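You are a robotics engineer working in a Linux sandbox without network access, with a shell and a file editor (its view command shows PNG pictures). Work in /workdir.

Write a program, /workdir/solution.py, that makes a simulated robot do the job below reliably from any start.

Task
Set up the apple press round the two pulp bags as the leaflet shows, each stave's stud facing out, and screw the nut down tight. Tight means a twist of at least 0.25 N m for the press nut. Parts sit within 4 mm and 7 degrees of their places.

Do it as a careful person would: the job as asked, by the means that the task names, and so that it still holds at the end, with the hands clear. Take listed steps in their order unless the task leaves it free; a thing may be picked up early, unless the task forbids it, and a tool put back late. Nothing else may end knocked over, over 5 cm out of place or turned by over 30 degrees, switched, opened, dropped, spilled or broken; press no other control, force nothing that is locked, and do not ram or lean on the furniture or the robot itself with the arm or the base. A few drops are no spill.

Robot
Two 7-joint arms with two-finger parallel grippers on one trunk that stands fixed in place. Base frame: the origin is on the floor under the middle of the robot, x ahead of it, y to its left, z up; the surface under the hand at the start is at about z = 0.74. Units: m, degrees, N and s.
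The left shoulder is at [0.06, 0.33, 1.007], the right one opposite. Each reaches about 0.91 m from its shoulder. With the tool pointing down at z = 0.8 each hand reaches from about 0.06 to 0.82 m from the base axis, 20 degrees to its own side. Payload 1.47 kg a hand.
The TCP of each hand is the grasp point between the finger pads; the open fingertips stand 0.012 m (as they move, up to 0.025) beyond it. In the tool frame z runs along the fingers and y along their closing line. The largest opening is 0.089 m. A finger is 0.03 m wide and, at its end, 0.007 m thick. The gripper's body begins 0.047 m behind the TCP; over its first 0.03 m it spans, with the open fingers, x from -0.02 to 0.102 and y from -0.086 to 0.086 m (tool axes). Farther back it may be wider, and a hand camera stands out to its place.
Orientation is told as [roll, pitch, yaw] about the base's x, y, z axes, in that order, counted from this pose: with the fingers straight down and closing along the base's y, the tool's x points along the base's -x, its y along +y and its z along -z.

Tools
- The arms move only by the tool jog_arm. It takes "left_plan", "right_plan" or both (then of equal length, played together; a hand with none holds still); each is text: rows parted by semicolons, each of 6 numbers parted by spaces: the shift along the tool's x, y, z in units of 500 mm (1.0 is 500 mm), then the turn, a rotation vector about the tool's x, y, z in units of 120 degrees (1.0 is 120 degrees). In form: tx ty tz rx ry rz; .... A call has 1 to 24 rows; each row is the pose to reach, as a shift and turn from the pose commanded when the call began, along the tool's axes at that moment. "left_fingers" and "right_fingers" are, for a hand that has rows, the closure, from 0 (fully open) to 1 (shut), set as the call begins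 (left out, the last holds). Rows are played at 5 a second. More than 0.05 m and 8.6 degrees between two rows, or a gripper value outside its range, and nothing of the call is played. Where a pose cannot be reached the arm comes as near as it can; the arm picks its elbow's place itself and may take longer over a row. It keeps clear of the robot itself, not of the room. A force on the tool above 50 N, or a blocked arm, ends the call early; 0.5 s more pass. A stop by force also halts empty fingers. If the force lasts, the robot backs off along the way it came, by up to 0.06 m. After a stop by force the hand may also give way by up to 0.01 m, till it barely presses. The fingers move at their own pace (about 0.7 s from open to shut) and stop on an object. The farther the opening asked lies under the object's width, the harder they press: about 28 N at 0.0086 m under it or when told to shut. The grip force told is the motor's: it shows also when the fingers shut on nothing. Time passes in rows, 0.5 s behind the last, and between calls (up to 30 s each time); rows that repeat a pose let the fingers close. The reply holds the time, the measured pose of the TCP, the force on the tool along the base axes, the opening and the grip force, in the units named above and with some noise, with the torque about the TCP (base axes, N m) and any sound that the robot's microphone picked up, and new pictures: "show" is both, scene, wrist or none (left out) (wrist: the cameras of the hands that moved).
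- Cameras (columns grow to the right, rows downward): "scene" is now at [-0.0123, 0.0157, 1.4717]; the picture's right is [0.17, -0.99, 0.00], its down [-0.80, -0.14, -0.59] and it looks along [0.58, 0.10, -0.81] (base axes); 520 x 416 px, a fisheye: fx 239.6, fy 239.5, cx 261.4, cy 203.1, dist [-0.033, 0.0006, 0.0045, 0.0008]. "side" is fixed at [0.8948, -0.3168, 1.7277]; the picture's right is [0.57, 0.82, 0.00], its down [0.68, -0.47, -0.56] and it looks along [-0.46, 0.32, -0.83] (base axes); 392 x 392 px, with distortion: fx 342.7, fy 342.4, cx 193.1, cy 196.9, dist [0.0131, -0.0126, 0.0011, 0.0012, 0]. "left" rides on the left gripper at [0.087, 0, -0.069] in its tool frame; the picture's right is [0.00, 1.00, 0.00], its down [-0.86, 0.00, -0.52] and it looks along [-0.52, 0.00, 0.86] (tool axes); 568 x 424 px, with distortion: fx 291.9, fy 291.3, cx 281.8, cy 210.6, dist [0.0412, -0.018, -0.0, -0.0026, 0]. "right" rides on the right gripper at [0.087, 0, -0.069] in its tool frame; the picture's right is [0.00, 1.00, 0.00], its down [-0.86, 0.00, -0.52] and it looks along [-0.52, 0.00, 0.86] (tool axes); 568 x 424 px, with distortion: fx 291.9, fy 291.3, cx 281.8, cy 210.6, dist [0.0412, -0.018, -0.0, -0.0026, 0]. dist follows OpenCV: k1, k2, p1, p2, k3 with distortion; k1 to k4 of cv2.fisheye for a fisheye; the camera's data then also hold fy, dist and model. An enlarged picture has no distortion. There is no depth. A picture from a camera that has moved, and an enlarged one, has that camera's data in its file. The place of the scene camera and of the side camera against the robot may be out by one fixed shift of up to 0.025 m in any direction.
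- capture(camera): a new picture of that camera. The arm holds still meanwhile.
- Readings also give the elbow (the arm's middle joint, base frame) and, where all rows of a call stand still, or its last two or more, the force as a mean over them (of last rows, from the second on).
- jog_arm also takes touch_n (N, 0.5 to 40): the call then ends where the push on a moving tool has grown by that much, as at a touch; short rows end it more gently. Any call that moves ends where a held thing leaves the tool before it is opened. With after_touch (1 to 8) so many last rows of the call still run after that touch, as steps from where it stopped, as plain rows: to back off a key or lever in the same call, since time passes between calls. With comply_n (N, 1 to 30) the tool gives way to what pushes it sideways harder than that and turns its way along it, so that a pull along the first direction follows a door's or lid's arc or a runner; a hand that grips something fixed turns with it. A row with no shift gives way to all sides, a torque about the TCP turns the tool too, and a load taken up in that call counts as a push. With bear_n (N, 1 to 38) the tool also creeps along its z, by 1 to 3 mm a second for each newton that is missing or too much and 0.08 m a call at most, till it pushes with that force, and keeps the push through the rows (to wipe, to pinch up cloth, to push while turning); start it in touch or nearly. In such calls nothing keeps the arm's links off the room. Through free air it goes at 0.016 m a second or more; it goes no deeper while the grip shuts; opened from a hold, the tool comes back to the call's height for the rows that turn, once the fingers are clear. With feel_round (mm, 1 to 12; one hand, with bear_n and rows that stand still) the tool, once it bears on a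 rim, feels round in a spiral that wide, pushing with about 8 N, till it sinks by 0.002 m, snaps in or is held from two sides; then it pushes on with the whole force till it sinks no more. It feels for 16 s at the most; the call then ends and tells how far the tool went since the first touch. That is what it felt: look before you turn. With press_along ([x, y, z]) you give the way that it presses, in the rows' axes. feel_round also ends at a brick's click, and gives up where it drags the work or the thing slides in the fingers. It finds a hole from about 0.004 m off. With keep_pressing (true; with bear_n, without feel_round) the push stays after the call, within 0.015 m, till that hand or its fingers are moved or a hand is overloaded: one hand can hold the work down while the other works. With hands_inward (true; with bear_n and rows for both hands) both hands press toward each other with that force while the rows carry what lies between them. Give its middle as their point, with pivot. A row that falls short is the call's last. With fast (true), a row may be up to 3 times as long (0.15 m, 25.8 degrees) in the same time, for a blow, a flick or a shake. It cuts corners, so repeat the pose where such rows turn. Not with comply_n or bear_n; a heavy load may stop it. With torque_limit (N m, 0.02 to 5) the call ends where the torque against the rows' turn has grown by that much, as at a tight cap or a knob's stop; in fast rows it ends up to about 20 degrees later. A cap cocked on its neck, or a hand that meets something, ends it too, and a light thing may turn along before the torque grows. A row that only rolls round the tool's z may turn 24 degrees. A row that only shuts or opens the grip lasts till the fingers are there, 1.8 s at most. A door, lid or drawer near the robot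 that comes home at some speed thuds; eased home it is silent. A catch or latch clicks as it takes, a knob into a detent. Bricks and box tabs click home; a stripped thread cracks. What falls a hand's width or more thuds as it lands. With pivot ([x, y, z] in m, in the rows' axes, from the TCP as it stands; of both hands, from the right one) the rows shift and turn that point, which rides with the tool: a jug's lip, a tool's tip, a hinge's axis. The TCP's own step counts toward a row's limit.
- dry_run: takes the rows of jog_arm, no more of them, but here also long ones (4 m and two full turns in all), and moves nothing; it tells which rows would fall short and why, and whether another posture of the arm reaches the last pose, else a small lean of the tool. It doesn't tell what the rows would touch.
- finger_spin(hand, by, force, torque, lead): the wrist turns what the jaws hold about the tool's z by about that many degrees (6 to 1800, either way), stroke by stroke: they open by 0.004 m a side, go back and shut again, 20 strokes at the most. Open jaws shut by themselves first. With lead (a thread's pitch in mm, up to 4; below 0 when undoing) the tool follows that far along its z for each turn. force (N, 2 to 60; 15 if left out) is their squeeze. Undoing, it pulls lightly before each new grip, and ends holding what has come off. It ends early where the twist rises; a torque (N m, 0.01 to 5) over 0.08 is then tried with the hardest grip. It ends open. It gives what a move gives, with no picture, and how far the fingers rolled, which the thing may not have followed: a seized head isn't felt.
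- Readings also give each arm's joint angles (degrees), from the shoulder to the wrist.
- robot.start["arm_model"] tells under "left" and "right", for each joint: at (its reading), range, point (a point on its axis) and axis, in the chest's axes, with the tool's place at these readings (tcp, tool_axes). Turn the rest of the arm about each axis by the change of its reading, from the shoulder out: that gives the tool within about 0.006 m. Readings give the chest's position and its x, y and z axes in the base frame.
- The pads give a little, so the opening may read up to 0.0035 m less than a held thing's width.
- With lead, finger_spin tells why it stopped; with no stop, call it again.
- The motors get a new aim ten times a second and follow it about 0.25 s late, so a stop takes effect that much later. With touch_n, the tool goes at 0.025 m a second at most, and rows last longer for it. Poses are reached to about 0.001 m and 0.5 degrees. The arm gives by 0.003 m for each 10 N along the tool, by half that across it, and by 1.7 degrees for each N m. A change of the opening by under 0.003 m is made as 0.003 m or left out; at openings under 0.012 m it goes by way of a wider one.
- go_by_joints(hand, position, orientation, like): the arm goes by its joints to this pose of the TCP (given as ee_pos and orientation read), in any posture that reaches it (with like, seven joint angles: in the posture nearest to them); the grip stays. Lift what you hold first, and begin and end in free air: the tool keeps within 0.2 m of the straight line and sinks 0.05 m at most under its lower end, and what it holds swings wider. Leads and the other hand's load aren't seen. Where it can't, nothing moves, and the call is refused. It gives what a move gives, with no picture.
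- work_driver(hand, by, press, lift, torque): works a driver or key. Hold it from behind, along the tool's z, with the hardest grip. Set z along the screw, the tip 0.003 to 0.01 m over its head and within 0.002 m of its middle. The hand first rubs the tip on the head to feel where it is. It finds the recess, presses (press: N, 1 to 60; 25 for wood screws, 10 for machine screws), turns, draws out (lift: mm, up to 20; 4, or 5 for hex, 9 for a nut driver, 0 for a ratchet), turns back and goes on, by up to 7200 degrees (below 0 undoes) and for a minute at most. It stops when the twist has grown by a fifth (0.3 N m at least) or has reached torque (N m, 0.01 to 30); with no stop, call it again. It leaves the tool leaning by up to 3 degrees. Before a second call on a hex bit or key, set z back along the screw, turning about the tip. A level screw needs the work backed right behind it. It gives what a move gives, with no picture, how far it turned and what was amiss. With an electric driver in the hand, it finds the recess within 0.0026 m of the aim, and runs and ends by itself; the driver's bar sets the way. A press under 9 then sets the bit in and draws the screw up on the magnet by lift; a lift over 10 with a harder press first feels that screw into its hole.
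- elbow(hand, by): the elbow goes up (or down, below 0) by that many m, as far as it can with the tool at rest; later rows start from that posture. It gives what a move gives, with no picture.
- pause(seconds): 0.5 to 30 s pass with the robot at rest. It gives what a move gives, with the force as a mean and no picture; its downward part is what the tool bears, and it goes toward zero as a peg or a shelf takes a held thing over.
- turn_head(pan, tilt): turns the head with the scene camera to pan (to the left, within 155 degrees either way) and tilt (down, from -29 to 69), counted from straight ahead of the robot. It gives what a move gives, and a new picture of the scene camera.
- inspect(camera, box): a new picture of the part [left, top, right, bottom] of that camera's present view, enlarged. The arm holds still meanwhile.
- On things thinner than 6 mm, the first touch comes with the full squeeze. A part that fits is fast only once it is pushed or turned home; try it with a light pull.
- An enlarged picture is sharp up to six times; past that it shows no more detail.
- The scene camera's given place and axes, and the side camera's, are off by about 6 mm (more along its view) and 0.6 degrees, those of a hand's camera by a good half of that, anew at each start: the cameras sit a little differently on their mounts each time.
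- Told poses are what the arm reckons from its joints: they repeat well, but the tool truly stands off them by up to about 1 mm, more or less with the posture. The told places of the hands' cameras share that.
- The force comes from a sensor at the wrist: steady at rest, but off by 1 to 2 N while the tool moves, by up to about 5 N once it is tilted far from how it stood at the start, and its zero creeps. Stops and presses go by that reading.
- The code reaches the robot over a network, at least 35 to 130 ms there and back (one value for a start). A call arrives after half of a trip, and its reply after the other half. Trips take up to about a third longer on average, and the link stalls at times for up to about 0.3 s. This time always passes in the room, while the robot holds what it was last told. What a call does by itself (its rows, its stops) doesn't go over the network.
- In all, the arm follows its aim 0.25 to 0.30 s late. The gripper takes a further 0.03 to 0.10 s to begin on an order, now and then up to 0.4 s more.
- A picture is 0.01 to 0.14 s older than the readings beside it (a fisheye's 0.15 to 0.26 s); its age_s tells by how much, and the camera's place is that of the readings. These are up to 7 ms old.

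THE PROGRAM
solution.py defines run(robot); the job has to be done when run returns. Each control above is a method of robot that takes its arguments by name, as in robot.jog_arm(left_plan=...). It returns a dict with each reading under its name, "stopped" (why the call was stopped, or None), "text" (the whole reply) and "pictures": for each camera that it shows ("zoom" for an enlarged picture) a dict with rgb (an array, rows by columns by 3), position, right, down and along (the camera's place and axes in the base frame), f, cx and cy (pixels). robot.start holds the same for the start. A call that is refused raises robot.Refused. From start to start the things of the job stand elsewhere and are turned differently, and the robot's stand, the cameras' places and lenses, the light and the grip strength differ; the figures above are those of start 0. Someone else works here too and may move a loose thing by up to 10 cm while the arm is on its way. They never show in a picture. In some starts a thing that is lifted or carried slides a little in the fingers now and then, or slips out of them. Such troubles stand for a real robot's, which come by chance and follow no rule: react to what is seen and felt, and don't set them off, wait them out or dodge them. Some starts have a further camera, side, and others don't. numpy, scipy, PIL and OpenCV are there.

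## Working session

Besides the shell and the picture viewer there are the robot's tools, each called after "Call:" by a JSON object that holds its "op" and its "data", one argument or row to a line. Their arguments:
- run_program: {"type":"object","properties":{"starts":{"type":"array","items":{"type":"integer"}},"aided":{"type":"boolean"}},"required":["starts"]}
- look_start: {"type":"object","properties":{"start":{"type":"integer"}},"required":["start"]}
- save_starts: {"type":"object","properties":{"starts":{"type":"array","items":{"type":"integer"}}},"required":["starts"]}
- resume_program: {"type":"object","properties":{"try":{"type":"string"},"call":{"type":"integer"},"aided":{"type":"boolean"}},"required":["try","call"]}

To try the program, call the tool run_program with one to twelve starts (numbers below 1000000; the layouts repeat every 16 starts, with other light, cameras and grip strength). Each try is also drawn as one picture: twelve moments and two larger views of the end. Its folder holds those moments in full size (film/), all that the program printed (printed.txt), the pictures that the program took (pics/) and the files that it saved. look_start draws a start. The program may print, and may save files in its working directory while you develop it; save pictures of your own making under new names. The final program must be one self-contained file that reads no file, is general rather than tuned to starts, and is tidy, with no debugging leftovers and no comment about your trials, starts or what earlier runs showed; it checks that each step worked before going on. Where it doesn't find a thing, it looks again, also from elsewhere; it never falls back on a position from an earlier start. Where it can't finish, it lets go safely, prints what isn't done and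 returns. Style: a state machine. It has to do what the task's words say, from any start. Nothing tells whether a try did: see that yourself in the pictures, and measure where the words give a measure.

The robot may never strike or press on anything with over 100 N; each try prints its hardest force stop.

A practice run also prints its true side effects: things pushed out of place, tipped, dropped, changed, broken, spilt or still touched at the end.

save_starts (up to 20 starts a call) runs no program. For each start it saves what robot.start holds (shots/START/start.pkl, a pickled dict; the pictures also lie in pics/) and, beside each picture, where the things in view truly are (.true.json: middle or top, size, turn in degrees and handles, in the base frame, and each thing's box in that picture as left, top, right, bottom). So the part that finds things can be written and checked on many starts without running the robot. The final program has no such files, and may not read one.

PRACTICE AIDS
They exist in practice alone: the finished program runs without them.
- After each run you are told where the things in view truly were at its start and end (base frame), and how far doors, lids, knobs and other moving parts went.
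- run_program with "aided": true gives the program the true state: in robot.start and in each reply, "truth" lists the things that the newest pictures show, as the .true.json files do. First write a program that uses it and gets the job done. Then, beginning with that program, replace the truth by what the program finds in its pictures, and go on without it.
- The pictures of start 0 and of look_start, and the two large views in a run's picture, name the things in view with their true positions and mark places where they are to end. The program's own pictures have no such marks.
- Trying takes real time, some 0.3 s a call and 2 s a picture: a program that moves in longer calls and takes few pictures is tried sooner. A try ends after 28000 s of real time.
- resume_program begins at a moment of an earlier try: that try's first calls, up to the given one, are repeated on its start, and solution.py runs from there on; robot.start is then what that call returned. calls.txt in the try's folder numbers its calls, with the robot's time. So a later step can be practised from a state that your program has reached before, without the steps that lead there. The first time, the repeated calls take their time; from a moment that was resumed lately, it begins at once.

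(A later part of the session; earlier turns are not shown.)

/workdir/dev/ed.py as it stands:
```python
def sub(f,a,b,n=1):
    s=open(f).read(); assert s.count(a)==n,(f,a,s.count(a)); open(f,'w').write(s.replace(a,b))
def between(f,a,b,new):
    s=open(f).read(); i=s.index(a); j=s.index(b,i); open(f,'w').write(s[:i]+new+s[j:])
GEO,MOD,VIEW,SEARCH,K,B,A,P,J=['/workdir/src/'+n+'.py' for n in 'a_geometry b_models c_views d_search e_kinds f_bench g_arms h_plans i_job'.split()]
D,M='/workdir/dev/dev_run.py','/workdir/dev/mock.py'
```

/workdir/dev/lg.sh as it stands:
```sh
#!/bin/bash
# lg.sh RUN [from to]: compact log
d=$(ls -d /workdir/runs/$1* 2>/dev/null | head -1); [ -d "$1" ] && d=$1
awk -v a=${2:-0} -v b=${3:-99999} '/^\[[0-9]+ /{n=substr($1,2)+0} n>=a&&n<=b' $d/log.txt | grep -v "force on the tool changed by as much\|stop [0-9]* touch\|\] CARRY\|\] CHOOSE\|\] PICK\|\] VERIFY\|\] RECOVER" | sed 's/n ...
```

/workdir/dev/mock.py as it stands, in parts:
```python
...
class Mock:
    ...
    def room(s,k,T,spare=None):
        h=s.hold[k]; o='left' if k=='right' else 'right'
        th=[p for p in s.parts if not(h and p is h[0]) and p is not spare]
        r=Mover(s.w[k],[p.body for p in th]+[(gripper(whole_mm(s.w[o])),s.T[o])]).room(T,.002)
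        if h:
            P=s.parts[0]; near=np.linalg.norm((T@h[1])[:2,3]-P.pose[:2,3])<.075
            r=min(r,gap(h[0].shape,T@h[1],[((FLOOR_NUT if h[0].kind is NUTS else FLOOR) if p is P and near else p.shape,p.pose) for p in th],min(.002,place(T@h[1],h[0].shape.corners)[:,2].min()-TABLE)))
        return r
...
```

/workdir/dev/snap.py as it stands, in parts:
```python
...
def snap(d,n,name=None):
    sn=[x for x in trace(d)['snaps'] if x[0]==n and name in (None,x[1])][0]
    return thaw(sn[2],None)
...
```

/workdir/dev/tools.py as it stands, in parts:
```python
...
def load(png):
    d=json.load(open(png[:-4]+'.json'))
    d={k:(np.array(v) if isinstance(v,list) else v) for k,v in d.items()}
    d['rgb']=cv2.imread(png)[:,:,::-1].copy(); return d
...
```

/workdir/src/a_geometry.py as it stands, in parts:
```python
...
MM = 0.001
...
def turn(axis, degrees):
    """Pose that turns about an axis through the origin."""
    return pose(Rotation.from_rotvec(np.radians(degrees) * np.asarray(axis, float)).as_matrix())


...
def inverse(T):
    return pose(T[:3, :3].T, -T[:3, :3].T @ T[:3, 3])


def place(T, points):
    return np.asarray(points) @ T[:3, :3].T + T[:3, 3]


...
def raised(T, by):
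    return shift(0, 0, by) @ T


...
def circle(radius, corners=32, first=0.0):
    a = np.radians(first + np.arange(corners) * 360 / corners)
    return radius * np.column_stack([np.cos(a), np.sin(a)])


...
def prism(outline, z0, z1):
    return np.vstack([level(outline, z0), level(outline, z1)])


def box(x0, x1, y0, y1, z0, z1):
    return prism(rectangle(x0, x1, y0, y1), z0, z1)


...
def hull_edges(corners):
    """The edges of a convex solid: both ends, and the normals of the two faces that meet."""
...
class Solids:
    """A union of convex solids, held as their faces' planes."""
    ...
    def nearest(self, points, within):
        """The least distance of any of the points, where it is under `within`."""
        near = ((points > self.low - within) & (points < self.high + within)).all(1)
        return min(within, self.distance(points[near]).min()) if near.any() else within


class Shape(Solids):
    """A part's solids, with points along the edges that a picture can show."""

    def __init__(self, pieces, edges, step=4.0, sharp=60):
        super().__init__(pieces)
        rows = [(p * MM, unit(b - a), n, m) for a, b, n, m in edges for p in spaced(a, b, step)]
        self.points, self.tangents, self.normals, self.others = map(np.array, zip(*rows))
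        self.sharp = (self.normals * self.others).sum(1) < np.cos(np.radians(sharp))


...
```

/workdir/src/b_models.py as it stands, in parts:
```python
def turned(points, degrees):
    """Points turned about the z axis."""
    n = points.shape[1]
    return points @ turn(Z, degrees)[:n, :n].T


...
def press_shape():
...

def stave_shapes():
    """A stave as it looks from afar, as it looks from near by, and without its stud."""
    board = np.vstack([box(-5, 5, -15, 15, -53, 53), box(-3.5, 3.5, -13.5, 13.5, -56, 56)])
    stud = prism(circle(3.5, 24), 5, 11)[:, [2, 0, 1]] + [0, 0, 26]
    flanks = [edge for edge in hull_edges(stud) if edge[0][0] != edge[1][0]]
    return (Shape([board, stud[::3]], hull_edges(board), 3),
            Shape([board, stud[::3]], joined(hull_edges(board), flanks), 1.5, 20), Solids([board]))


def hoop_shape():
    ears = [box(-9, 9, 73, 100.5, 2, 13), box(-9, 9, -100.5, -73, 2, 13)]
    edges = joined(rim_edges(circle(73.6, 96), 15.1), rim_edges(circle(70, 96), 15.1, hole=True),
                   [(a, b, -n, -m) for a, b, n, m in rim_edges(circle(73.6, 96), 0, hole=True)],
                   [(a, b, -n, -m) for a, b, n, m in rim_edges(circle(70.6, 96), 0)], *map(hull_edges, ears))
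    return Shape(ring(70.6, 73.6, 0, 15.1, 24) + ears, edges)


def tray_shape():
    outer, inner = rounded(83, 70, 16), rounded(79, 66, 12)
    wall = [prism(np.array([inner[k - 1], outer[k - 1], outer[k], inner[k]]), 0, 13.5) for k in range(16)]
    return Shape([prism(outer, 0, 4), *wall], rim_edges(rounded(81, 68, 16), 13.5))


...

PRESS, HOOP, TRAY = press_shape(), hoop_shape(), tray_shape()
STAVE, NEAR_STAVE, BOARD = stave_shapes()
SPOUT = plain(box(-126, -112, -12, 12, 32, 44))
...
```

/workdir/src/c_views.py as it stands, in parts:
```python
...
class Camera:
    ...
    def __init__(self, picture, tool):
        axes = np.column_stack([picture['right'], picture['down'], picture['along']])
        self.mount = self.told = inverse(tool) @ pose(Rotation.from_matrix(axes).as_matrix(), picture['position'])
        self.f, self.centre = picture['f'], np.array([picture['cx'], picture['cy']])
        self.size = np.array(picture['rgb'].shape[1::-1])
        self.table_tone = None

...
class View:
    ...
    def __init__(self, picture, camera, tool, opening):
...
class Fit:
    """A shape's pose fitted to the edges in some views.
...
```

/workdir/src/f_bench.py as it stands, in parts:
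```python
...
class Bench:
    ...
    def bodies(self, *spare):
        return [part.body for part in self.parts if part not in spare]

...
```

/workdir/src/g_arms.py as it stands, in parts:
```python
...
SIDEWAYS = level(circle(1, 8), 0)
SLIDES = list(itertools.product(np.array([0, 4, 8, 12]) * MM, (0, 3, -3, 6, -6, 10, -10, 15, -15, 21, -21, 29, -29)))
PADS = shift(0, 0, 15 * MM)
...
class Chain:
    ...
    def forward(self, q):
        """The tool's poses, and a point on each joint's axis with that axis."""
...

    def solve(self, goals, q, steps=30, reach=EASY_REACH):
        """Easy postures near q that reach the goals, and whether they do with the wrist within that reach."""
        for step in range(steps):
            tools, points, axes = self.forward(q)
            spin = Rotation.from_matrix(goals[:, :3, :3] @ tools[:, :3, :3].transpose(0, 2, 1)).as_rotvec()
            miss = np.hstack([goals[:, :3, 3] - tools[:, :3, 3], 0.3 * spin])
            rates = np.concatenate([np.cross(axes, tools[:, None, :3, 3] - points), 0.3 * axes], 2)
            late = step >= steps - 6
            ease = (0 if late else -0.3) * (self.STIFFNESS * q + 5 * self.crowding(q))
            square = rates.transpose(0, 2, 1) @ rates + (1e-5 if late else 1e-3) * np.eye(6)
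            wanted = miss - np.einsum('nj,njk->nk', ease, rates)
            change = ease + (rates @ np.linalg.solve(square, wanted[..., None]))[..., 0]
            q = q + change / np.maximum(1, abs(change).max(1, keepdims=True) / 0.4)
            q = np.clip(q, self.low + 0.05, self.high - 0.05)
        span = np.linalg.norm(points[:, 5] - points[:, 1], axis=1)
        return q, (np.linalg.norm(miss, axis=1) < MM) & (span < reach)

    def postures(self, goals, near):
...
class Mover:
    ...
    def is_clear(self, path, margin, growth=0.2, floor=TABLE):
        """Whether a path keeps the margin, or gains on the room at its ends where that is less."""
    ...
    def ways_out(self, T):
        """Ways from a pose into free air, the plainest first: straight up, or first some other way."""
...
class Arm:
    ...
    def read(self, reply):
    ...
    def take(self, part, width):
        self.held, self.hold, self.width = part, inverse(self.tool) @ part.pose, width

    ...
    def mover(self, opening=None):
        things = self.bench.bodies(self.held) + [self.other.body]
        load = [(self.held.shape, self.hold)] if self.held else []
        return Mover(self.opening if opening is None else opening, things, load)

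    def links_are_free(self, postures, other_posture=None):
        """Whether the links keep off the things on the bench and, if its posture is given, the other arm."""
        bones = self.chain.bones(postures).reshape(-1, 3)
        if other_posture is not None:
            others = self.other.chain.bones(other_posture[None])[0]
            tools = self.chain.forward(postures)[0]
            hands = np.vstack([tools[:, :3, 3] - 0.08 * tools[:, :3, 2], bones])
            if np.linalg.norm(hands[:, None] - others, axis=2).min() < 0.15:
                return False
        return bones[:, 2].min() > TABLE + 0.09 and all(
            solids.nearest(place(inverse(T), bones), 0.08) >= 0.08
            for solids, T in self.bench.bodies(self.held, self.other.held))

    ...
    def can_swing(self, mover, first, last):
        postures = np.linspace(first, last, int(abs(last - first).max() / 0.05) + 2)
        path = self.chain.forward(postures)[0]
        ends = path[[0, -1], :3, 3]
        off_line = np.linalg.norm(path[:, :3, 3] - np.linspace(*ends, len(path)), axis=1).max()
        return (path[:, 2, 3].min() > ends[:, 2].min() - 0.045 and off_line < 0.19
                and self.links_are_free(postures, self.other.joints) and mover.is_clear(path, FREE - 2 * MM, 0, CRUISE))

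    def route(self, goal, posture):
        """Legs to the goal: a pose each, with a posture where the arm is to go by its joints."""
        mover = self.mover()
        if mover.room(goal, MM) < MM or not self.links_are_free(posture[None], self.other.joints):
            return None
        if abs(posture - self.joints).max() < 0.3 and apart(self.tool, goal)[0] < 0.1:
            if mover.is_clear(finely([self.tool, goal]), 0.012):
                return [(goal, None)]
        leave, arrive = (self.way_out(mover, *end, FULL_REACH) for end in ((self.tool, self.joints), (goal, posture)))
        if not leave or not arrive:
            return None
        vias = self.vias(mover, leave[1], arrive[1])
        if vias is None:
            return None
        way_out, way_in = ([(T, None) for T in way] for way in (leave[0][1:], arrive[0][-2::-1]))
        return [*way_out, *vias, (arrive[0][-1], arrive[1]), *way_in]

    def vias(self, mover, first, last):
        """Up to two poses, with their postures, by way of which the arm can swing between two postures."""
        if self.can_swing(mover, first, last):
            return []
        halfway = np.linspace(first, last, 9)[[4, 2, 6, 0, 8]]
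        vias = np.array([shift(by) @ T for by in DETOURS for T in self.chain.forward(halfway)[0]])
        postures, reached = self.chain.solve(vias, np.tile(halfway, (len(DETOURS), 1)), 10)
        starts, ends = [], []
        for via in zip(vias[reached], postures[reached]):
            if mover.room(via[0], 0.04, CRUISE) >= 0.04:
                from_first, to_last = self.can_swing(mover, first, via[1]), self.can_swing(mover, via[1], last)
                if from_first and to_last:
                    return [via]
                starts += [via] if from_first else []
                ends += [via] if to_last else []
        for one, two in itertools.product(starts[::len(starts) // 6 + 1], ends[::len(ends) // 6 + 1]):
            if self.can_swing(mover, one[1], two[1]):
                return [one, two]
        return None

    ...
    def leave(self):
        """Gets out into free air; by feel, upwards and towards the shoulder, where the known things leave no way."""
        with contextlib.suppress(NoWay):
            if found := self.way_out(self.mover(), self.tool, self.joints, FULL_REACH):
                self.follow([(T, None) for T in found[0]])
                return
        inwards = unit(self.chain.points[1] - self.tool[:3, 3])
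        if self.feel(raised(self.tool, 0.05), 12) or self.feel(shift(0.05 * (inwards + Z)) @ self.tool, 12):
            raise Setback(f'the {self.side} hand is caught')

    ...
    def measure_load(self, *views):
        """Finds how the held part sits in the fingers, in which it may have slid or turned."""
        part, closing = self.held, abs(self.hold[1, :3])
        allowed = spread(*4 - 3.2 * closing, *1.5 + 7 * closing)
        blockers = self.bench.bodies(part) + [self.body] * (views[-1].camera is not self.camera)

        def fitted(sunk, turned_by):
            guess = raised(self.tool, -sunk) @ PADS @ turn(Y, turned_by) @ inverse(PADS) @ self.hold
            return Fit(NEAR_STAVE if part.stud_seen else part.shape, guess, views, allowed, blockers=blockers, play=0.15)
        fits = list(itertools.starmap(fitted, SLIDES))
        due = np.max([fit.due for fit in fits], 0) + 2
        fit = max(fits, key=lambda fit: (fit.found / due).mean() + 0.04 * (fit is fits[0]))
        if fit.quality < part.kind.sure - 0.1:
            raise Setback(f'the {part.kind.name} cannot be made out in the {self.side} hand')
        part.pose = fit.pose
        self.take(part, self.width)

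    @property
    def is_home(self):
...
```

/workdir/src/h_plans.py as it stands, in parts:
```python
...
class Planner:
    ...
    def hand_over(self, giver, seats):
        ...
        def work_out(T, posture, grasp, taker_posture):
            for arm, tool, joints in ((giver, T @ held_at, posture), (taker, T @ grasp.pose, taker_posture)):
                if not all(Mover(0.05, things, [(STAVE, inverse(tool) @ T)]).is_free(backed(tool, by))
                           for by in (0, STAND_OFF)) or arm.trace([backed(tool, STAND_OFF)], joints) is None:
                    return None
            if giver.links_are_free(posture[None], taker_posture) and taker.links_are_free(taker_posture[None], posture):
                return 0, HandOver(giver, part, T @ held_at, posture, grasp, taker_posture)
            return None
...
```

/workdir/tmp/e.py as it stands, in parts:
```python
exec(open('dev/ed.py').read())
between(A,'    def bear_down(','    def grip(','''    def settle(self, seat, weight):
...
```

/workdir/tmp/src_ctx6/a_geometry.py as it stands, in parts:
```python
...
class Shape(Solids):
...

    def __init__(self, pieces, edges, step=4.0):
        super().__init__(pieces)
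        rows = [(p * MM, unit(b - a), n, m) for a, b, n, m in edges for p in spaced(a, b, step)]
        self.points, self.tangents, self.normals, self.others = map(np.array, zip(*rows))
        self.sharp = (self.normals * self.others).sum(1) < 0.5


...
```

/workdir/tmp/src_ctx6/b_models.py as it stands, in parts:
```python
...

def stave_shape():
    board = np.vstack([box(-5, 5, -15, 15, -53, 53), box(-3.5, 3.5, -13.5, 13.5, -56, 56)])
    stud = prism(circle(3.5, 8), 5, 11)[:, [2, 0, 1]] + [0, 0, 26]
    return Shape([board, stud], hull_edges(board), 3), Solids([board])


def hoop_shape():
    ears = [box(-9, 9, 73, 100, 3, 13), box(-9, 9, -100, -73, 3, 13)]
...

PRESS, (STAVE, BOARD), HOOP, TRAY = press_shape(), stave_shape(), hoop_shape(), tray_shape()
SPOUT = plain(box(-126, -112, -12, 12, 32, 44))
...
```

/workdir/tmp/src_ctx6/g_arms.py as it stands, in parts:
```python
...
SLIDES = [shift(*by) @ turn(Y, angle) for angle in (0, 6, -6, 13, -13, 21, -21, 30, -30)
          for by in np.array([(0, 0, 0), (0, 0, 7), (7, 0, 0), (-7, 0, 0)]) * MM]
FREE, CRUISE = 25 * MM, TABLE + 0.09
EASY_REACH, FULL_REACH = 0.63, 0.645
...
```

```bash
cd /workdir && python3 - <<'E'
exec(open('dev/ed.py').read())
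sub(GEO,"def __init__(self, pieces, edges, step=4.0, sharp=60):","def __init__(self, pieces, edges, step=4.0):")
sub(GEO,"self.sharp = (self.normals * self.others).sum(1) < np.cos(np.radians(sharp))","self.sharp = (self.normals * self.others).sum(1) < 0.5")
between(MOD,"def stave_shapes():","def hoop_shape",'''def stave_shape():
    board = np.vstack([box(-5, 5, -15, 15, -53, 53), box(-3.5, 3.5, -13.5, 13.5, -56, 56)])
    stud = prism(circle(3.5, 8), 5, 11)[:, [2, 0, 1]] + [0, 0, 26]
    return Shape([board, stud], hull_edges(board), 3), Solids([board])


''')
sub(MOD,"PRESS, HOOP, TRAY = press_shape(), hoop_shape(), tray_shape()\nSTAVE, NEAR_STAVE, BOARD = stave_shapes()","PRESS, (STAVE, BOARD), HOOP, TRAY = press_shape(), stave_shape(), hoop_shape(), tray_shape()")
between(A,"        def fitted(sunk","        if fit.quality < part.kind.sure - 0.1","""        def fitted(sunk, turned_by):
            guess = raised(self.tool, -sunk) @ PADS @ turn(Y, turned_by) @ inverse(PADS) @ self.hold
            return Fit(part.shape, guess, views, allowed, blockers=blockers, play=0.15)
        fit = fitted(0, 0)
        if fit.quality < part.kind.sure + 0.2:
            fit = max([fit, *itertools.starmap(fitted, SLIDES)], key=lambda other: other.quality + MARGIN * (other is fit))
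""")
between(A,"SLIDES =","PADS","""SLIDES = list(itertools.product(np.array([0, 5, 10]) * MM, (0, 4, -4, 8, -8, 13, -13, 20, -20, 29, -29)))
MARGIN = 0.08
""")
E
python3 tmp/loadtest.py other v | cut -c1-200
```

```text
012_start0 55 bag [0. 0. 0.] [ 0.4  0.9  1.2 -0.2  0.8  0.5] []
012_start0 72 bag [0. 0. 0.] [ 0.2  0.3  1.3  0.   0.5 -0.2] []
012_start3 55 bag [0. 0. 0.] [ 0.3 -0.3  0.9  0.2  0.6 -0.5] [[0.3, 4.9, 4.4], [-0.0, 2.7, 0.7]]
012_start3 72 bag [0. 0. 0.] [ 0.3  0.2  1.1 -0.2  0.5  0. ] [[0.0, -1.4, 0.7]]
012_start3 500 hoop [0. 0. 0.] [ 0.1  1.3 -0.4  1.7  0.4 -0. ] []
014_start0 100 bag [-1.2  0.1  0. ] [ 0.3  1.1  1.  -0.5  0.4  0.1] [[0.2, 1.3, -0.5], [0.2, 1.3, -0.5]]
014_start0 116 bag [-0.5  0.1 -0.4] [ 0.3 -0.3  1.4  0.2  0.7 -0.4] []
014_start0 397 hoop [-0.2 -0.2  0. ] [-0.2  0.1  0.4 -0.1  0.4  0.2] []
014_start0 422 half plate [ 0.7 -0.2  1.6] [-0.5 -0.1 -0.9  0.1 -0.8 -0.5] []
014_start0 439 half plate [0.4 0.  1.6] [-0.3 -0.   0.4 -0.1  0.1 -0.3] []
014_start0 457 bridge [-0.4 -0.2 -0.3] [-0.   0.2 -0.   0.1 -0.1 -0.1] []
014_start0 474 washer [  1.6  -1.2 -54.1] [-0.4  1.  -0.5  0.3  0.7 -0. ] []
014_start0 491 nut [  0.5   0.7 -61.1] [-0.1 -0.1 -0.7 -0.6 -0.1  0.2] []
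014_start5 55 bag [-0.7 -0.6  0.9] [0.3 1.1 0.9 0.1 0.4 0.3] []
014_start5 71 bag [-0.3  1.1  1.6] [ 0.1 -0.3  1.3 -0.1  0.1  0. ] []
014_start5 353 hoop [ 0.3 -0.   1. ] [-0.2  0.2  0.6  0.3 -0.7  0.1] [[-0.2, -1.7, -4.6], [-0.1, -1.3, -3.5], [-0.1, -1.4, -4.1]]
014_start5 382 half plate [-0.3 -0.5  2.1] [-0.2 -0.   0.1 -0.4 -0.3 -0.3] []
014_start5 413 half plate [-0.6 -0.7  1.9] [ 0.9 -0.3 -0.2 -0.2 -1.  -0.1] []
014_start5 431 bridge [ 0.3 -0.8  1.1] [ 0.4 -0.   0.2  0.  -0.1 -0.3] []
014_start5 447 washer [  1.3  -0.5 -53. ] [-0.6  0.6 -1.1 -0.6 -0.5  0. ] []
014_start5 455 washer [  1.5  -2.6 -53.5] [-0.3  0.3 -0.5  1.3  0.2 -0. ] []
014_start5 463 washer [  1.1  -0.8 -53.8] [-0.2  0.3 -0.1 -0.7  0.   0. ] []
014_start5 471 washer [  1.   -0.7 -53.6] [-0.1  0.1 -0.1  0.1  0.2  0. ] []
014_start5 479 washer [  0.6   0.8 -53.4] [-0.1  0.  -0.  -0.2 -0.   0. ] []
014_start5 495 nut [ -0.3  -0.6 -59.8] [-0.   0.8 -1.1 -0.6 -0.3 -0. ] []
029_start1 56 bag [-0.9 -0.6  0.3] [ 0.3 -2.9 -1.2 -3.5  0.3  0.2] []
029_start1 71 bag [-0.2  0.6 -0.1] [ 0.3 -0.1  1.1  0.2  0.5 -0.5] []
029_start2 55 bag [0.3 0.1 0.5] [ 0.5 -0.2  1.8 -0.9  0.9  0.4] []
029_start2 89 bag [-0.7  0.1  0.5] [ 0.   0.5  1.7 -0.3  0.2  0.4] []
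n 29 mean [  0.11  -0.23 -14.82] sd [ 0.71  0.68 25.03] bad 8 of 116 time 39
```

```bash
cd /workdir && cat > tmp/t.py <<'E'
exec(open('/workdir/dev/snap.py').read())
rows=pickle.load(open('tmp/swings.pkl','rb'))
job=snap('029_start2',216,'seat'); L,Rr=job.arms
out=[]
for r in rows:
    ch=(L if r[2]=='left' else Rr).chain
    q=np.radians(np.linspace(r[3],r[4],30)); T,p,_=ch.forward(q)
    low=T[[0,-1],2,3].min(); ends=T[[0,-1],:3,3]
    off=np.linalg.norm(T[:,:3,3]-np.linspace(*ends,30),axis=1).max()
    out.append((r[0][:11],r[1],round(abs(r[4]-r[5]).max()),int(r[4][5]),int(1000*(p[:,5,2].min()-low)),int(1000*(p[-1,5,2]-low)),int(1000*(T[:,2,3].min()-low)),int(off*1000),round(T[-1,2,2],2),round(r[7],1)))
for o in sorted(out,key=lambda o:o[4])[:16]: print(o)
print()
for o in out:
    if o[2]>20: print(o)
E
python3 tmp/t.py
```

```text
('029_start1', 131, 136, -78, -67, -67, 0, 112, np.float64(-0.02), 4.1)
('029_start1', 132, 144, -72, -65, -65, 0, 507, np.float64(-0.02), 1.3)
('012_start3', 230, 78, -69, -49, -49, 0, 67, np.float64(-0.1), 4.1)
('029_start1', 261, 66, -69, -48, -48, 0, 107, np.float64(-0.11), 2.4)
('012_start3', 172, 33, -65, -30, -30, 0, 31, np.float64(-0.18), 2.2)
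('012_start3', 174, 1, -41, -24, 65, 0, 18, np.float64(-0.32), 4.6)
('029_start1', 217, 1, -72, -24, -24, 0, 21, np.float64(-0.2), 1.5)
('029_start1', 219, 1, -39, -23, 64, 0, 21, np.float64(-0.47), 1.8)
('029_start1', 410, 0, -59, -21, -21, 0, 98, np.float64(-0.21), 2.1)
('029_start1', 412, 1, 6, -21, 171, 0, 104, np.float64(-0.66), 2.3)
('029_start1', 263, 1, 9, -17, 222, -12, 67, np.float64(-0.64), 3.0)
('012_start3', 238, 5, -50, 1, 53, 0, 101, np.float64(-0.48), 10.1)
('012_start3', 175, 1, 12, 6, 136, -5, 19, np.float64(-0.74), 2.1)
('014_start5', 260, 2, -49, 19, 19, -9, 46, np.float64(-0.37), 2.0)
('014_start5', 265, 1, 3, 19, 165, 0, 32, np.float64(-0.36), 2.6)
('012_start3', 208, 0, -54, 20, 20, 0, 27, np.float64(-0.37), 2.0)

('012_start3', 172, 33, -65, -30, -30, 0, 31, np.float64(-0.18), 2.2)
('012_start3', 230, 78, -69, -49, -49, 0, 67, np.float64(-0.1), 4.1)
('029_start1', 131, 136, -78, -67, -67, 0, 112, np.float64(-0.02), 4.1)
('029_start1', 132, 144, -72, -65, -65, 0, 507, np.float64(-0.02), 1.3)
('029_start1', 135, 56, 27, 34, 278, 0, 143, np.float64(-0.04), 4.2)
('029_start1', 261, 66, -69, -48, -48, 0, 107, np.float64(-0.11), 2.4)
```

```bash
cd /workdir && python3 - <<'E'
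exec(open('dev/ed.py').read())
sub(A,"MARGIN = 0.08\n","")
sub(A,"other.quality + MARGIN *","other.quality + 0.08 *")
sub(A,'''    def solve(self, goals, q, steps=30, reach=EASY_REACH):
        """Easy postures near q that reach the goals, and whether they do with the wrist within that reach."""
''','''    def solve(self, goals, q, steps=30, easily=True):
        """Postures near q for the goals, and whether they reach them; easily means with the wrist near and high."""
''')
sub(A,"""        return q, (np.linalg.norm(miss, axis=1) < MM) & (span < reach)
""","""        within = (span < EASY_REACH) & (points[:, 5, 2] > tools[:, 2, 3]) if easily else span < FULL_REACH
        return q, within & (np.linalg.norm(miss, axis=1) < MM)
""")
between(A,"    def links_are_free(self","    def route(self",'''    def link_room(self, postures, other_posture):
        """The links' room to spare from the things on the bench and, if its posture is given, the other arm."""
        bones = self.chain.bones(postures).reshape(-1, 3)
        rooms = [solids.nearest(place(inverse(T), bones), 0.08) - 0.08
                 for solids, T in self.bench.bodies(self.held, self.other.held)]
        if other_posture is not None:
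            tools = self.chain.forward(postures)[0]
            hands = np.vstack([tools[:, :3, 3] - 0.08 * tools[:, :3, 2], bones])
            rooms.append(np.linalg.norm(hands[:, None] - self.other.chain.bones(other_posture[None])[0], axis=2).min() - 0.15)
        return min([bones[:, 2].min() - CRUISE, *rooms])

    def links_are_free(self, posture, other_posture=None):
        return self.link_room(posture[None], other_posture) >= 0

    def trace(self, poses, posture, easily=False):
        """The posture in which the arm ends if it follows the poses from the given one; None if it can't."""
        for T in poses:
            (posture,), (reached,) = self.chain.solve(T[None], posture[None], 6, easily)
            if not reached:
                return None
        return posture

    def way_out(self, mover, T, posture, easily=True):
        """The first of a mover's ways out that the arm can follow, with its last posture."""
        for way in itertools.islice(mover.ways_out(T), 24):
            if (last := self.trace(way[1:], posture, easily)) is not None:
                return way, last
        return None

    def can_swing(self, mover, first, last):
        """Whether the even way between two postures is clear, and within the bounds that go_by_joints keeps."""
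        postures = np.linspace(first, last, int(abs(last - first).max() / 0.05) + 2)
        path, points, _ = self.chain.forward(postures)
        ends, wrist = path[[0, -1], :3, 3], points[:, 5, 2]
        off_line = np.linalg.norm(path[:, :3, 3] - np.linspace(*ends, len(path)), axis=1).max()
        if off_line > 0.19 or path[:, 2, 3].min() < ends[:, 2].min() - 0.045:
            return False
        if wrist.min() < min(ends[:, 2].min(), wrist[0]) - 0.015:
            return False
        least = min(0, *(self.link_room(end[None], self.other.joints) for end in (first, last))) - 3 * MM
        return (self.link_room(postures, self.other.joints) > max(least, -0.04)
                and mover.is_clear(path, FREE - 2 * MM, 0, CRUISE))

''')
sub(A,"not self.links_are_free(posture[None], self.other.joints)","self.link_room(posture[None], self.other.joints) < -0.02")
sub(A,"self.way_out(mover, *end, FULL_REACH)","self.way_out(mover, *end, easily=False)")
sub(A,"self.way_out(self.mover(), self.tool, self.joints, FULL_REACH)","self.way_out(self.mover(), self.tool, self.joints, easily=False)")
sub(A,"            if mover.room(via[0], 0.04, CRUISE) >= 0.04:","            if mover.room(via[0], 0.04, CRUISE) >= 0.04 and self.links_are_free(via[1], self.other.joints):")
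s=open(P).read(); s=s.replace("links_are_free(posture[None]","links_are_free(posture").replace("links_are_free(taker_posture[None]","links_are_free(taker_posture"); open(P,'w').write(s)
sub(A,'''        """Finds how the held part sits in the fingers, in which it may have slid or turned."""''','''        """Fits how the held part sits in the fingers, in which it may have slid or turned."""''')
sub(A,"""        part.pose = fit.pose
        self.take(part, self.width)
""","""        part.pose = fit.pose
        self.take(part, self.width)
        return fit
""")
E
grep -n "links_are_free\|FULL_REACH\|EASY_REACH" src/*.py dev/*.py exp/*.py | cut -c1-150; cat dev/mock.py | head -120
```

```text
src/g_arms.py:11:EASY_REACH, FULL_REACH = 0.63, 0.645
src/g_arms.py:69:        within = (span < EASY_REACH) & (points[:, 5, 2] > tools[:, 2, 3]) if easily else span < FULL_REACH
src/g_arms.py:256:    def links_are_free(self, posture, other_posture=None):
src/g_arms.py:314:            if mover.room(via[0], 0.04, CRUISE) >= 0.04 and self.links_are_free(via[1], self.other.joints):
src/h_plans.py:87:        if not found or not arm.links_are_free(posture):
src/h_plans.py:136:            if room < MM or not arm.links_are_free(posture) or arm.trace(path, posture) is None:
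src/h_plans.py:179:            if giver.links_are_free(posture, taker_posture) and taker.links_are_free(taker_posture, posture):
src/h_plans.py:205:            if room < 0.006 or Mover(opening, ()).room(tool, 0, TABLE - 0.006) < 0 or not arm.links_are_free(posture):
src/h_plans.py:223:            if not way_in or not arm.links_are_free(posture):
"""mock.py START [opts]: runs the program against a crude stand-in for the robot, built from my own models"""
import sys,os; sys.path.insert(0,'/workdir/dev')
exec(compile(open('/workdir/dev/lib.py').read(),'/workdir/dev/lib.py','exec'))
exec(compile(open('/workdir/dev/dev_run.py').read(),'/workdir/dev/dev_run.py','exec'))
KN={k.name:k for k in KINDS}; NM={'pulp bag':'bag','press hoop':'hoop','bridge block':'bridge','press':'press base'}
def world(s):
    lab=pickle.load(open('/workdir/tmp/lab.pkl','rb'))[s]; det=pickle.load(open(f'/workdir/tmp/det{s}.pkl','rb'))
    ps=[Part(KN[NM.get(n,n)],T) for n,T in lab]+[Part(KN[n],T) for n,T in det if n in('rack','tray','washer','nut')]
    P=ps[0].pose
    L=pickle.load(open('/workdir/tmp/leaf.pkl','rb'))[s]
    if s in (17,22,27,31,24): L=on_table(P[0,3]+(.2 if s!=31 else .17),P[1,3],3)
    ps.append(Part(LEAFLETS,L))
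    if not any(p.kind is WASHERS for p in ps): ps.append(Part(WASHERS,on_table(P[0,3]-.215,P[1,3]-.075,0)))
    return ps
def decal(o,z): return prism(o,z-1,z+.05)
COL={'press base':(150,45,40),'nut':(150,45,40),'leaflet':(225,225,220),'washer':(220,220,222),'tray':(215,215,210),'rack':(240,215,150),'bag':(238,208,135),'bridge':(240,218,160),'hoop':(55,55,58),'stave':(205,150,88),'half plate':(190,135,75)}
def planes_of(pieces): return [(p*MM,np.unique(ConvexHull(p*MM).equations.round(6)+0.,axis=0)) for p in pieces]
DRAW={k.name:[(a,b,COL[k.name]) for a,b in planes_of([p/MM for p in k.shape.pieces])] for k in KINDS}
DRAW['stave'][1]=(*DRAW['stave'][1][:2],(190,165,40)); DRAW['press base'][0]=(*DRAW['press base'][0][:2],(200,200,205))
for n,ps,c in (('press base',[decal(turned(rectangle(56.7,67.4,-15.3,15.3),a),52) for a in SOCKET_ANGLES],(70,20,18)),('press base',[box(-48,48,-6,6,36,44)],(175,60,50)),
    ('rack',[decal(rectangle(-5.5,5.5,y-19,y+19),28) for y in range(-96,97,48)],(170,125,70)),('bridge',[decal(circle(8,16),24)],(80,65,40)),('washer',[decal(circle(7.6,16),10)],(70,65,60)),('nut',[decal(circle(7.4,16),20.5)],(50,20,20))):
    DRAW[n]+=[(a,b,c) for a,b in planes_of(ps)]
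LIGHT=unit([.3,.45,1])
def render(things,C,f,c,size=(568,424)):
    u,v=np.meshgrid((np.arange(size[0])-c[0])/f,(np.arange(size[1])-c[1])/f); D=np.dstack([u,v,np.ones_like(u)]).astype(np.float32)
    dz=D@C[2,:3].astype(np.float32); Zb=np.where(dz<-1e-3,(TABLE-C[2,3])/np.minimum(dz,-1e-3),9).astype(np.float32)
    im=np.empty(D.shape,np.float32); im[:]=(128,104,84)
    for pieces,T in things:
        A=inverse(C)@T; shade=(T[:3,:3].T@LIGHT)
        for pts,pl,col in pieces:
            q=place(A,pts)
            if q[:,2].max()<.01: continue
            if q[:,2].min()<.01: x0,y0,x1,y1=0,0,*size
            else:
                p=q[:,:2]/q[:,2:]*f+c; x0,y0=np.maximum(p.min(0).astype(int),0); x1,y1=np.minimum(p.max(0).astype(int)+2,size)
            if x1<=x0 or y1<=y0: continue
            n=(pl[:,:3]@A[:3,:3].T); d=(pl[:,3]-n@A[:3,3]).astype(np.float32); n=n.astype(np.float32)
            R=D[y0:y1,x0:x1]; en=np.zeros(R.shape[:2],np.float32); lv=en+9; k=np.zeros(R.shape[:2],np.int16)
            for i in range(len(n)):
                r=R[...,0]*n[i,0]+R[...,1]*n[i,1]+n[i,2]
                with np.errstate(all='ignore'): t=-d[i]/r
                if d[i]>0:
                    t=np.where(r<0,t,99); m=t>en; en=np.where(m,t,en); k[m]=i
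                else: lv=np.minimum(lv,np.where(r>0,t,99))
            hit=(en<lv)&(en<Zb[y0:y1,x0:x1]+1e-5)&(en>0)
            Zb[y0:y1,x0:x1][hit]=en[hit]; im[y0:y1,x0:x1][hit]=(.82+.2*pl[:,:3]@shade)[k[hit],None]*np.array(col)
    return np.clip(cv2.GaussianBlur(im,(0,0),.6),0,255).astype(np.uint8)
@functools.cache
def hand_draw(w): return [(a,b,(25,25,25)) for a,b in planes_of(finger_pieces(w))]
FLOOR=Solids([prism(circle(102,24),29,36),*ring(99,102.3,36,54,24)]); FLOOR_NUT=Solids([prism(circle(7,12),30,203)])
class Mock:
    class Refused(Exception): pass
    def __init__(s,n,opts):
        s.start=pickle.load(open(f'/workdir/shots/{n%16}/start.pkl','rb')); s.parts=world(n); s.t=0; s.opts=opts; s.rng=np.random.default_rng(int(opts.get('seed',0)))
        s.ch={k:Chain(s.start,k) for k in('left','right')}; s.q={k:np.radians(s.start[k+'_joint angles']) for k in s.ch}
        s.T={k:tool_of(s.start,k) for k in s.ch}; s.w={k:FULL_OPENING for k in s.ch}; s.hold={k:None for k in s.ch}
        s.mount={k:Camera(s.start['pictures'][k],s.T[k]).mount for k in s.ch}; s.hits=0; s.spun=0
    def reply(s,stopped=None,pics=None):
        r=dict(t=s.t,stopped=stopped,text='',pictures=pics or {})
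        for k in s.ch:
            r.update({k+'_ee_pos':s.T[k][:3,3].copy(),k+'_orientation':Rotation.from_matrix((s.T[k]@DOWN)[:3,:3]).as_euler('xyz',degrees=True),k+'_joint angles':np.degrees(s.q[k]),k+'_opening':s.w[k],k+'_contact_force':np.zeros(3),k+'_moment':np.zeros(3),k+'_gripper_force':28.*bool(s.hold[k])})
            h=s.hold[k]
            if h and h[0].kind is HOOPS:
                F=-2.6*Z*np.clip((h[0].pose[2,3]-TABLE-.1215)/.001,0,1); r[k+'_contact_force']=F; r[k+'_moment']=np.cross(h[0].middle-s.T[k][:3,3],F)
            if h and h[0].kind is NUTS: r[k+'_moment']=Z*np.clip((s.spun-900)*.01,0,9)
        return r
    def room(s,k,T,spare=None):
        h=s.hold[k]; o='left' if k=='right' else 'right'
        th=[p for p in s.parts if not(h and p is h[0]) and p is not spare]
        r=Mover(s.w[k],[p.body for p in th]+[(gripper(whole_mm(s.w[o])),s.T[o])]).room(T,.002)
        if h:
            P=s.parts[0]; near=np.linalg.norm((T@h[1])[:2,3]-P.pose[:2,3])<.075
            r=min(r,gap(h[0].shape,T@h[1],[((FLOOR_NUT if h[0].kind is NUTS else FLOOR) if p is P and near else p.shape,p.pose) for p in th],min(.002,place(T@h[1],h[0].shape.corners)[:,2].min()-TABLE)))
        return r
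    def put(s,k,T):
        s.T[k]=T
        if s.hold[k]: s.hold[k][0].pose=T@s.hold[k][1]
    def fingers(s,k,w):
        if s.hold[k] and w<=s.w[k]: return
        s.hold[k]=None
        if w<s.w[k]:
            g=np.mgrid[-.014:.0141:.002,-s.w[k]/2:s.w[k]/2:.0005,fingertip(s.w[k])-.036:fingertip(s.w[k]):.002].reshape(3,-1).T
            for p in s.parts:
                if np.linalg.norm(p.middle-s.T[k][:3,3])>.15 or not p.kind.grasps: continue
                y=g[p.shape.distance(place(inverse(p.pose)@s.T[k],g))<0,1]
                if len(y) and np.ptp(y)>w:
                    p.pose=shift(-s.T[k][:3,1]*(y.max()+y.min())/2)@p.pose; w=np.ptp(y)+.0005; s.hold[k]=(p,inverse(s.T[k])@p.pose); break
        s.w[k]=w
    def jog_arm(s,**a):
        k='left' if 'left_plan' in a else 'right'; base=s.T[k]; rows=[np.array(r.split(),float) for r in a[k+'_plan'].split(';')]
        Ts=[base@twist(r*np.repeat([.5,np.radians(120)],3)) for r in rows]
        for A,B in zip([base]+Ts,Ts):
            d,an=apart(A,B); roll=abs(untwist(inverse(A)@B)[3:5]).max()<1e-3
            if d>.05 or an>(24 if roll else 8.6): raise s.Refused('row too long %.3f %.1f'%(d,an))
        if k+'_fingers' in a: s.fingers(k,(1-a[k+'_fingers'])*FULL_OPENING); s.t+=.4
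        drag=None
        if 'bear_n' in a and not s.hold[k]: drag=min(s.parts,key=lambda p:gap(gripper(0),base,[p.body],.01))
        s.t+=.5; r0=s.room(k,base,drag)
        for T in Ts:
            s.t+=.2; q,ok=s.ch[k].solve(T[None],s.q[k][None],8,.649)
            if not ok[0]: note('   MOCK fell short'); return s.reply()
            r=s.room(k,T,drag)
            if 'touch_n' in a and r<min(r0,0)-.0002:
                for U in line(s.T[k],T,.0004):
                    s.put(k,U)
                    if s.room(k,U)<min(r0,0)-.0002: break
                return s.reply('touch')
            if r<min(r0,0)-.0015: note('   MOCK COLLISION jog',r); s.hits+=1
            if drag: drag.pose=shift(T[:3,3]-s.T[k][:3,3])@drag.pose
            if s.hold[k] and s.hold[k][0].kind is NUTS and apart(s.T[k],T)[0]<.002: s.spun+=np.degrees(untwist(inverse(s.T[k])@T)[5])
            s.q[k]=q[0]; s.put(k,T)
            if s.spun>900+100*a.get('torque_limit',99): return s.reply('torque')
        return s.reply()
    def go_by_joints(s,hand,position,orientation,like):
        k=hand; T=pose(Rotation.from_euler('xyz',orientation,degrees=True).as_matrix(),position)@DOWN
        q,ok=s.ch[k].solve(T[None],np.radians(like)[None],8,.649)
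        if not ok[0]: raise s.Refused('out of reach')
        r=min(s.room(k,U) for U in s.ch[k].forward(np.linspace(s.q[k],q[0],25))[0])
        if r<0: note('   MOCK COLLISION swing',r); s.hits+=1
        s.t+=1.3+abs(q[0]-s.q[k]).max()*.6; s.q[k]=q[0]; s.put(k,T); return s.reply()
```

```bash
cd /workdir && W=150 dev/lg.sh 019 | tail -75 | grep -v "REGRIP\|grip \|\] SCREW"; grep -h "not where it was" runs/*/log.txt | sort | uniq -c; cat exp/hoop3.py; cat dev/mocks.sh
```

```text
 seated bridge True q 0.923 n 116 [-0.9 -0.3 0.3 -0. 0.2 0.3]
[462 t=859,2] LOOK Pick l washer at [264 -10 744] tip [0 0 26] z [-0. 0. -1.] o0.045 way 2
 refit washer True q 0.756 c 0.871 n 58 [-0. -0.4 -0.2 0. -0. -0. ]
 ease [0.1 0.5 -0.1 -0.1 0.2 0. ] [-0.2 0.4 0.4]
[470 t=872,2] SEAT Placing l washer at [264 -11 864] tip [485 49 954] z [0. -0. -1.] o0.046 seat 0
 load washer q 0.762 n 58 [-0.5 0.5 -0. -0.8 -0.7 -0. ]
 press press base q 0.741 n 114 [-0. 0. -0. 0. -0. -0.]
 feel True [0.1 -0.4 -4.7 -0.1 -0.2 0.1] [-0.2 0.2 0.5] [0. 0. 0.]
 seated washer True q 0.812 n 42 [0.4 -0.8 -0.2 -0.1 0.3 0. ]
[479 t=886,2] LOOK Pick l nut at [257 -92 752] tip [0 0 29] z [0. 0. -1.] o0.039 way 2
 refit nut True q 0.766 c 0.997 n 81 [0.4 -0.3 -0. 0. -0. 0.6]
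 ease [-0.7 0. 0.2 -0. 0.2 0. ] [0.1 0.4 0.1]
[487 t=899,2] SEAT Placing l nut at [258 -93 873] tip [484 50 971] z [0. -0. -1.] o0.04 seat 0
 load nut q 0.794 n 110 [0. 0.8 -0.5 -0.4 -0. 0.1]
 press press base q 0.781 n 208 [0.1 0.2 0. 0. -0. 0.1]
 feel True [-0.5 -0.2 -3.5 0.1 -0.2 0.1] [0.4 0.3 0.5] [-0.03 0.1 -0.01]
 stroke 200.098 [485.2 50. 969. ] [-4.5 2.2 1.5] [-0.04 0.07 0.03] 30.0
 stroke 199.398 [484.6 50.3 961.3] [-0.4 0.5 2.9] [-0.02 0.03 0.03] 30.0
 stroke 198.199 [485.2 50.2 961.4] [-0.4 -0.9 2.3] [-0.05 0.07 0.02] 30.0
 stroke 197.198 [484.7 50.2 961.8] [-0.7 -0.5 3.1] [0.03 -0.01 0.03] 30.0
 stroke 196.598 [485.6 50.4 961.8] [-0.3 0.1 2.8] [-0.02 -0.01 0.02] 30.0
 stroke 195.898 [484.6 50.1 961.7] [-0.3 0.3 3.1] [0. 0.05 0.04] 30.0
 stroke 195.099 [485.2 50.3 961.7] [-2.5 3.8 3.8] [0. 0.08 0.03] 30.0
 stroke 194.096 [485. 50.2 961.1] [0.4 0. 1. ] [-0.01 0.01 -0.01] 30.0
 stroke 193.299 [485.9 50.3 962. ] [-2.3 3.2 2.6] [-0.01 -0.02 0.02] 30.0
 stroke 192.391 [485. 50.3 961.4] [-0.1 0.6 3.2] [-0.07 0.07 0.02] 30.0
 stroke 191.3 [484.9 50.4 962. ] [2.8 0.2 2.4] [0.03 0.01 0.03] 30.0
 stroke 190.2 [485.5 49.8 961.5] [-3.5 1. 3.6] [-0.07 0.04 0.07] 30.0
 stop 554 stopped in row 6 (left hand): the torque grew by the amount asked; the commanded pose is now the measured one
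 snug 35.4 [485. 50.1 961.6] [0.7 0.7 1. ] [-0.04 -0.03 -0.26] 27.7
[554 t=1052,3] TIGHTEN 
 creep -45.3 [484.9 50.2 961.6] [-0.5 0.1 0.2] [0.01 -0.03 0.41] 27.7 0.41
 creep -51.4 [484.9 50.2 961.6] [-1. 0.2 0.9] [-0.06 0.11 0.47] 28.5 0.47
[556 t=1055,3] CHECK_NUT 
[558 t=1058,3] FINISH 
END 559 1061.0 2.88
     18    SETBACK the hoop is not where it was
      2    SETBACK the press base is not where it was


_look = Job.look


def _look2(self):
    for part in self.bench.parts:
        part.pose = twist(untwist(part.pose))
    return _look(self)


_settle = Arm.settle
MODE = 'gentle'


def _settle2(self, seat, weight):
    global note
    part, width = self.held, self.width
    for k in range(12):
        n0 = self.robot.n
        keep = note
        if k > 1: note = lambda *a: None
        done = _settle(self, seat, weight)
        note = keep
        note('REL', k, done, self.robot.n - n0, (part.pose - seat)[:3, 3] / MM, _truth(self))
        self.held = None
        self.fingers(28 * MM)
        self.call('pause', seconds=3)
        note('     ', _truth(self))
        t = [x for x in self.robot.replies[self.robot.n][2]['truth'] if 'hoop' in x['name']][0]
        if t['centre'][2] < 0.86 or t['tilt'] > 3: break
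        self.grip(part, width)
        self.move(raised(seat @ inverse(self.hold), 0.045), speed=0.05)
        view = self.picture(part.middle - 0.02 * Z, 0.14)
        self.measure_load(view)
        self.feel(raised(seat @ inverse(self.hold), 3.5 * MM), 3, 3 * MM)
    raise Setback('end')


Job.look, Arm.settle = _look2, _settle2
STOP_AFTER = lambda job, name: name == 'recover' and job.open_steps()[0][0] is HOOPS
#!/bin/bash
# mocks.sh n n ...: runs mock episodes two at a time in the background on a frozen copy of the sources
cd /workdir; export OMP_NUM_THREADS=1
rm -rf tmp/frozen; cp -r src tmp/frozen; export SRC=/workdir/tmp/frozen
( printf '%s\n' "$@" | nice xargs -P 2 -I{} sh -c 'python3 dev/mock.py {} > "tmp/m$(echo {} | cut -d" " -f1).out" 2>&1' ) > /dev/null 2>&1 &
```

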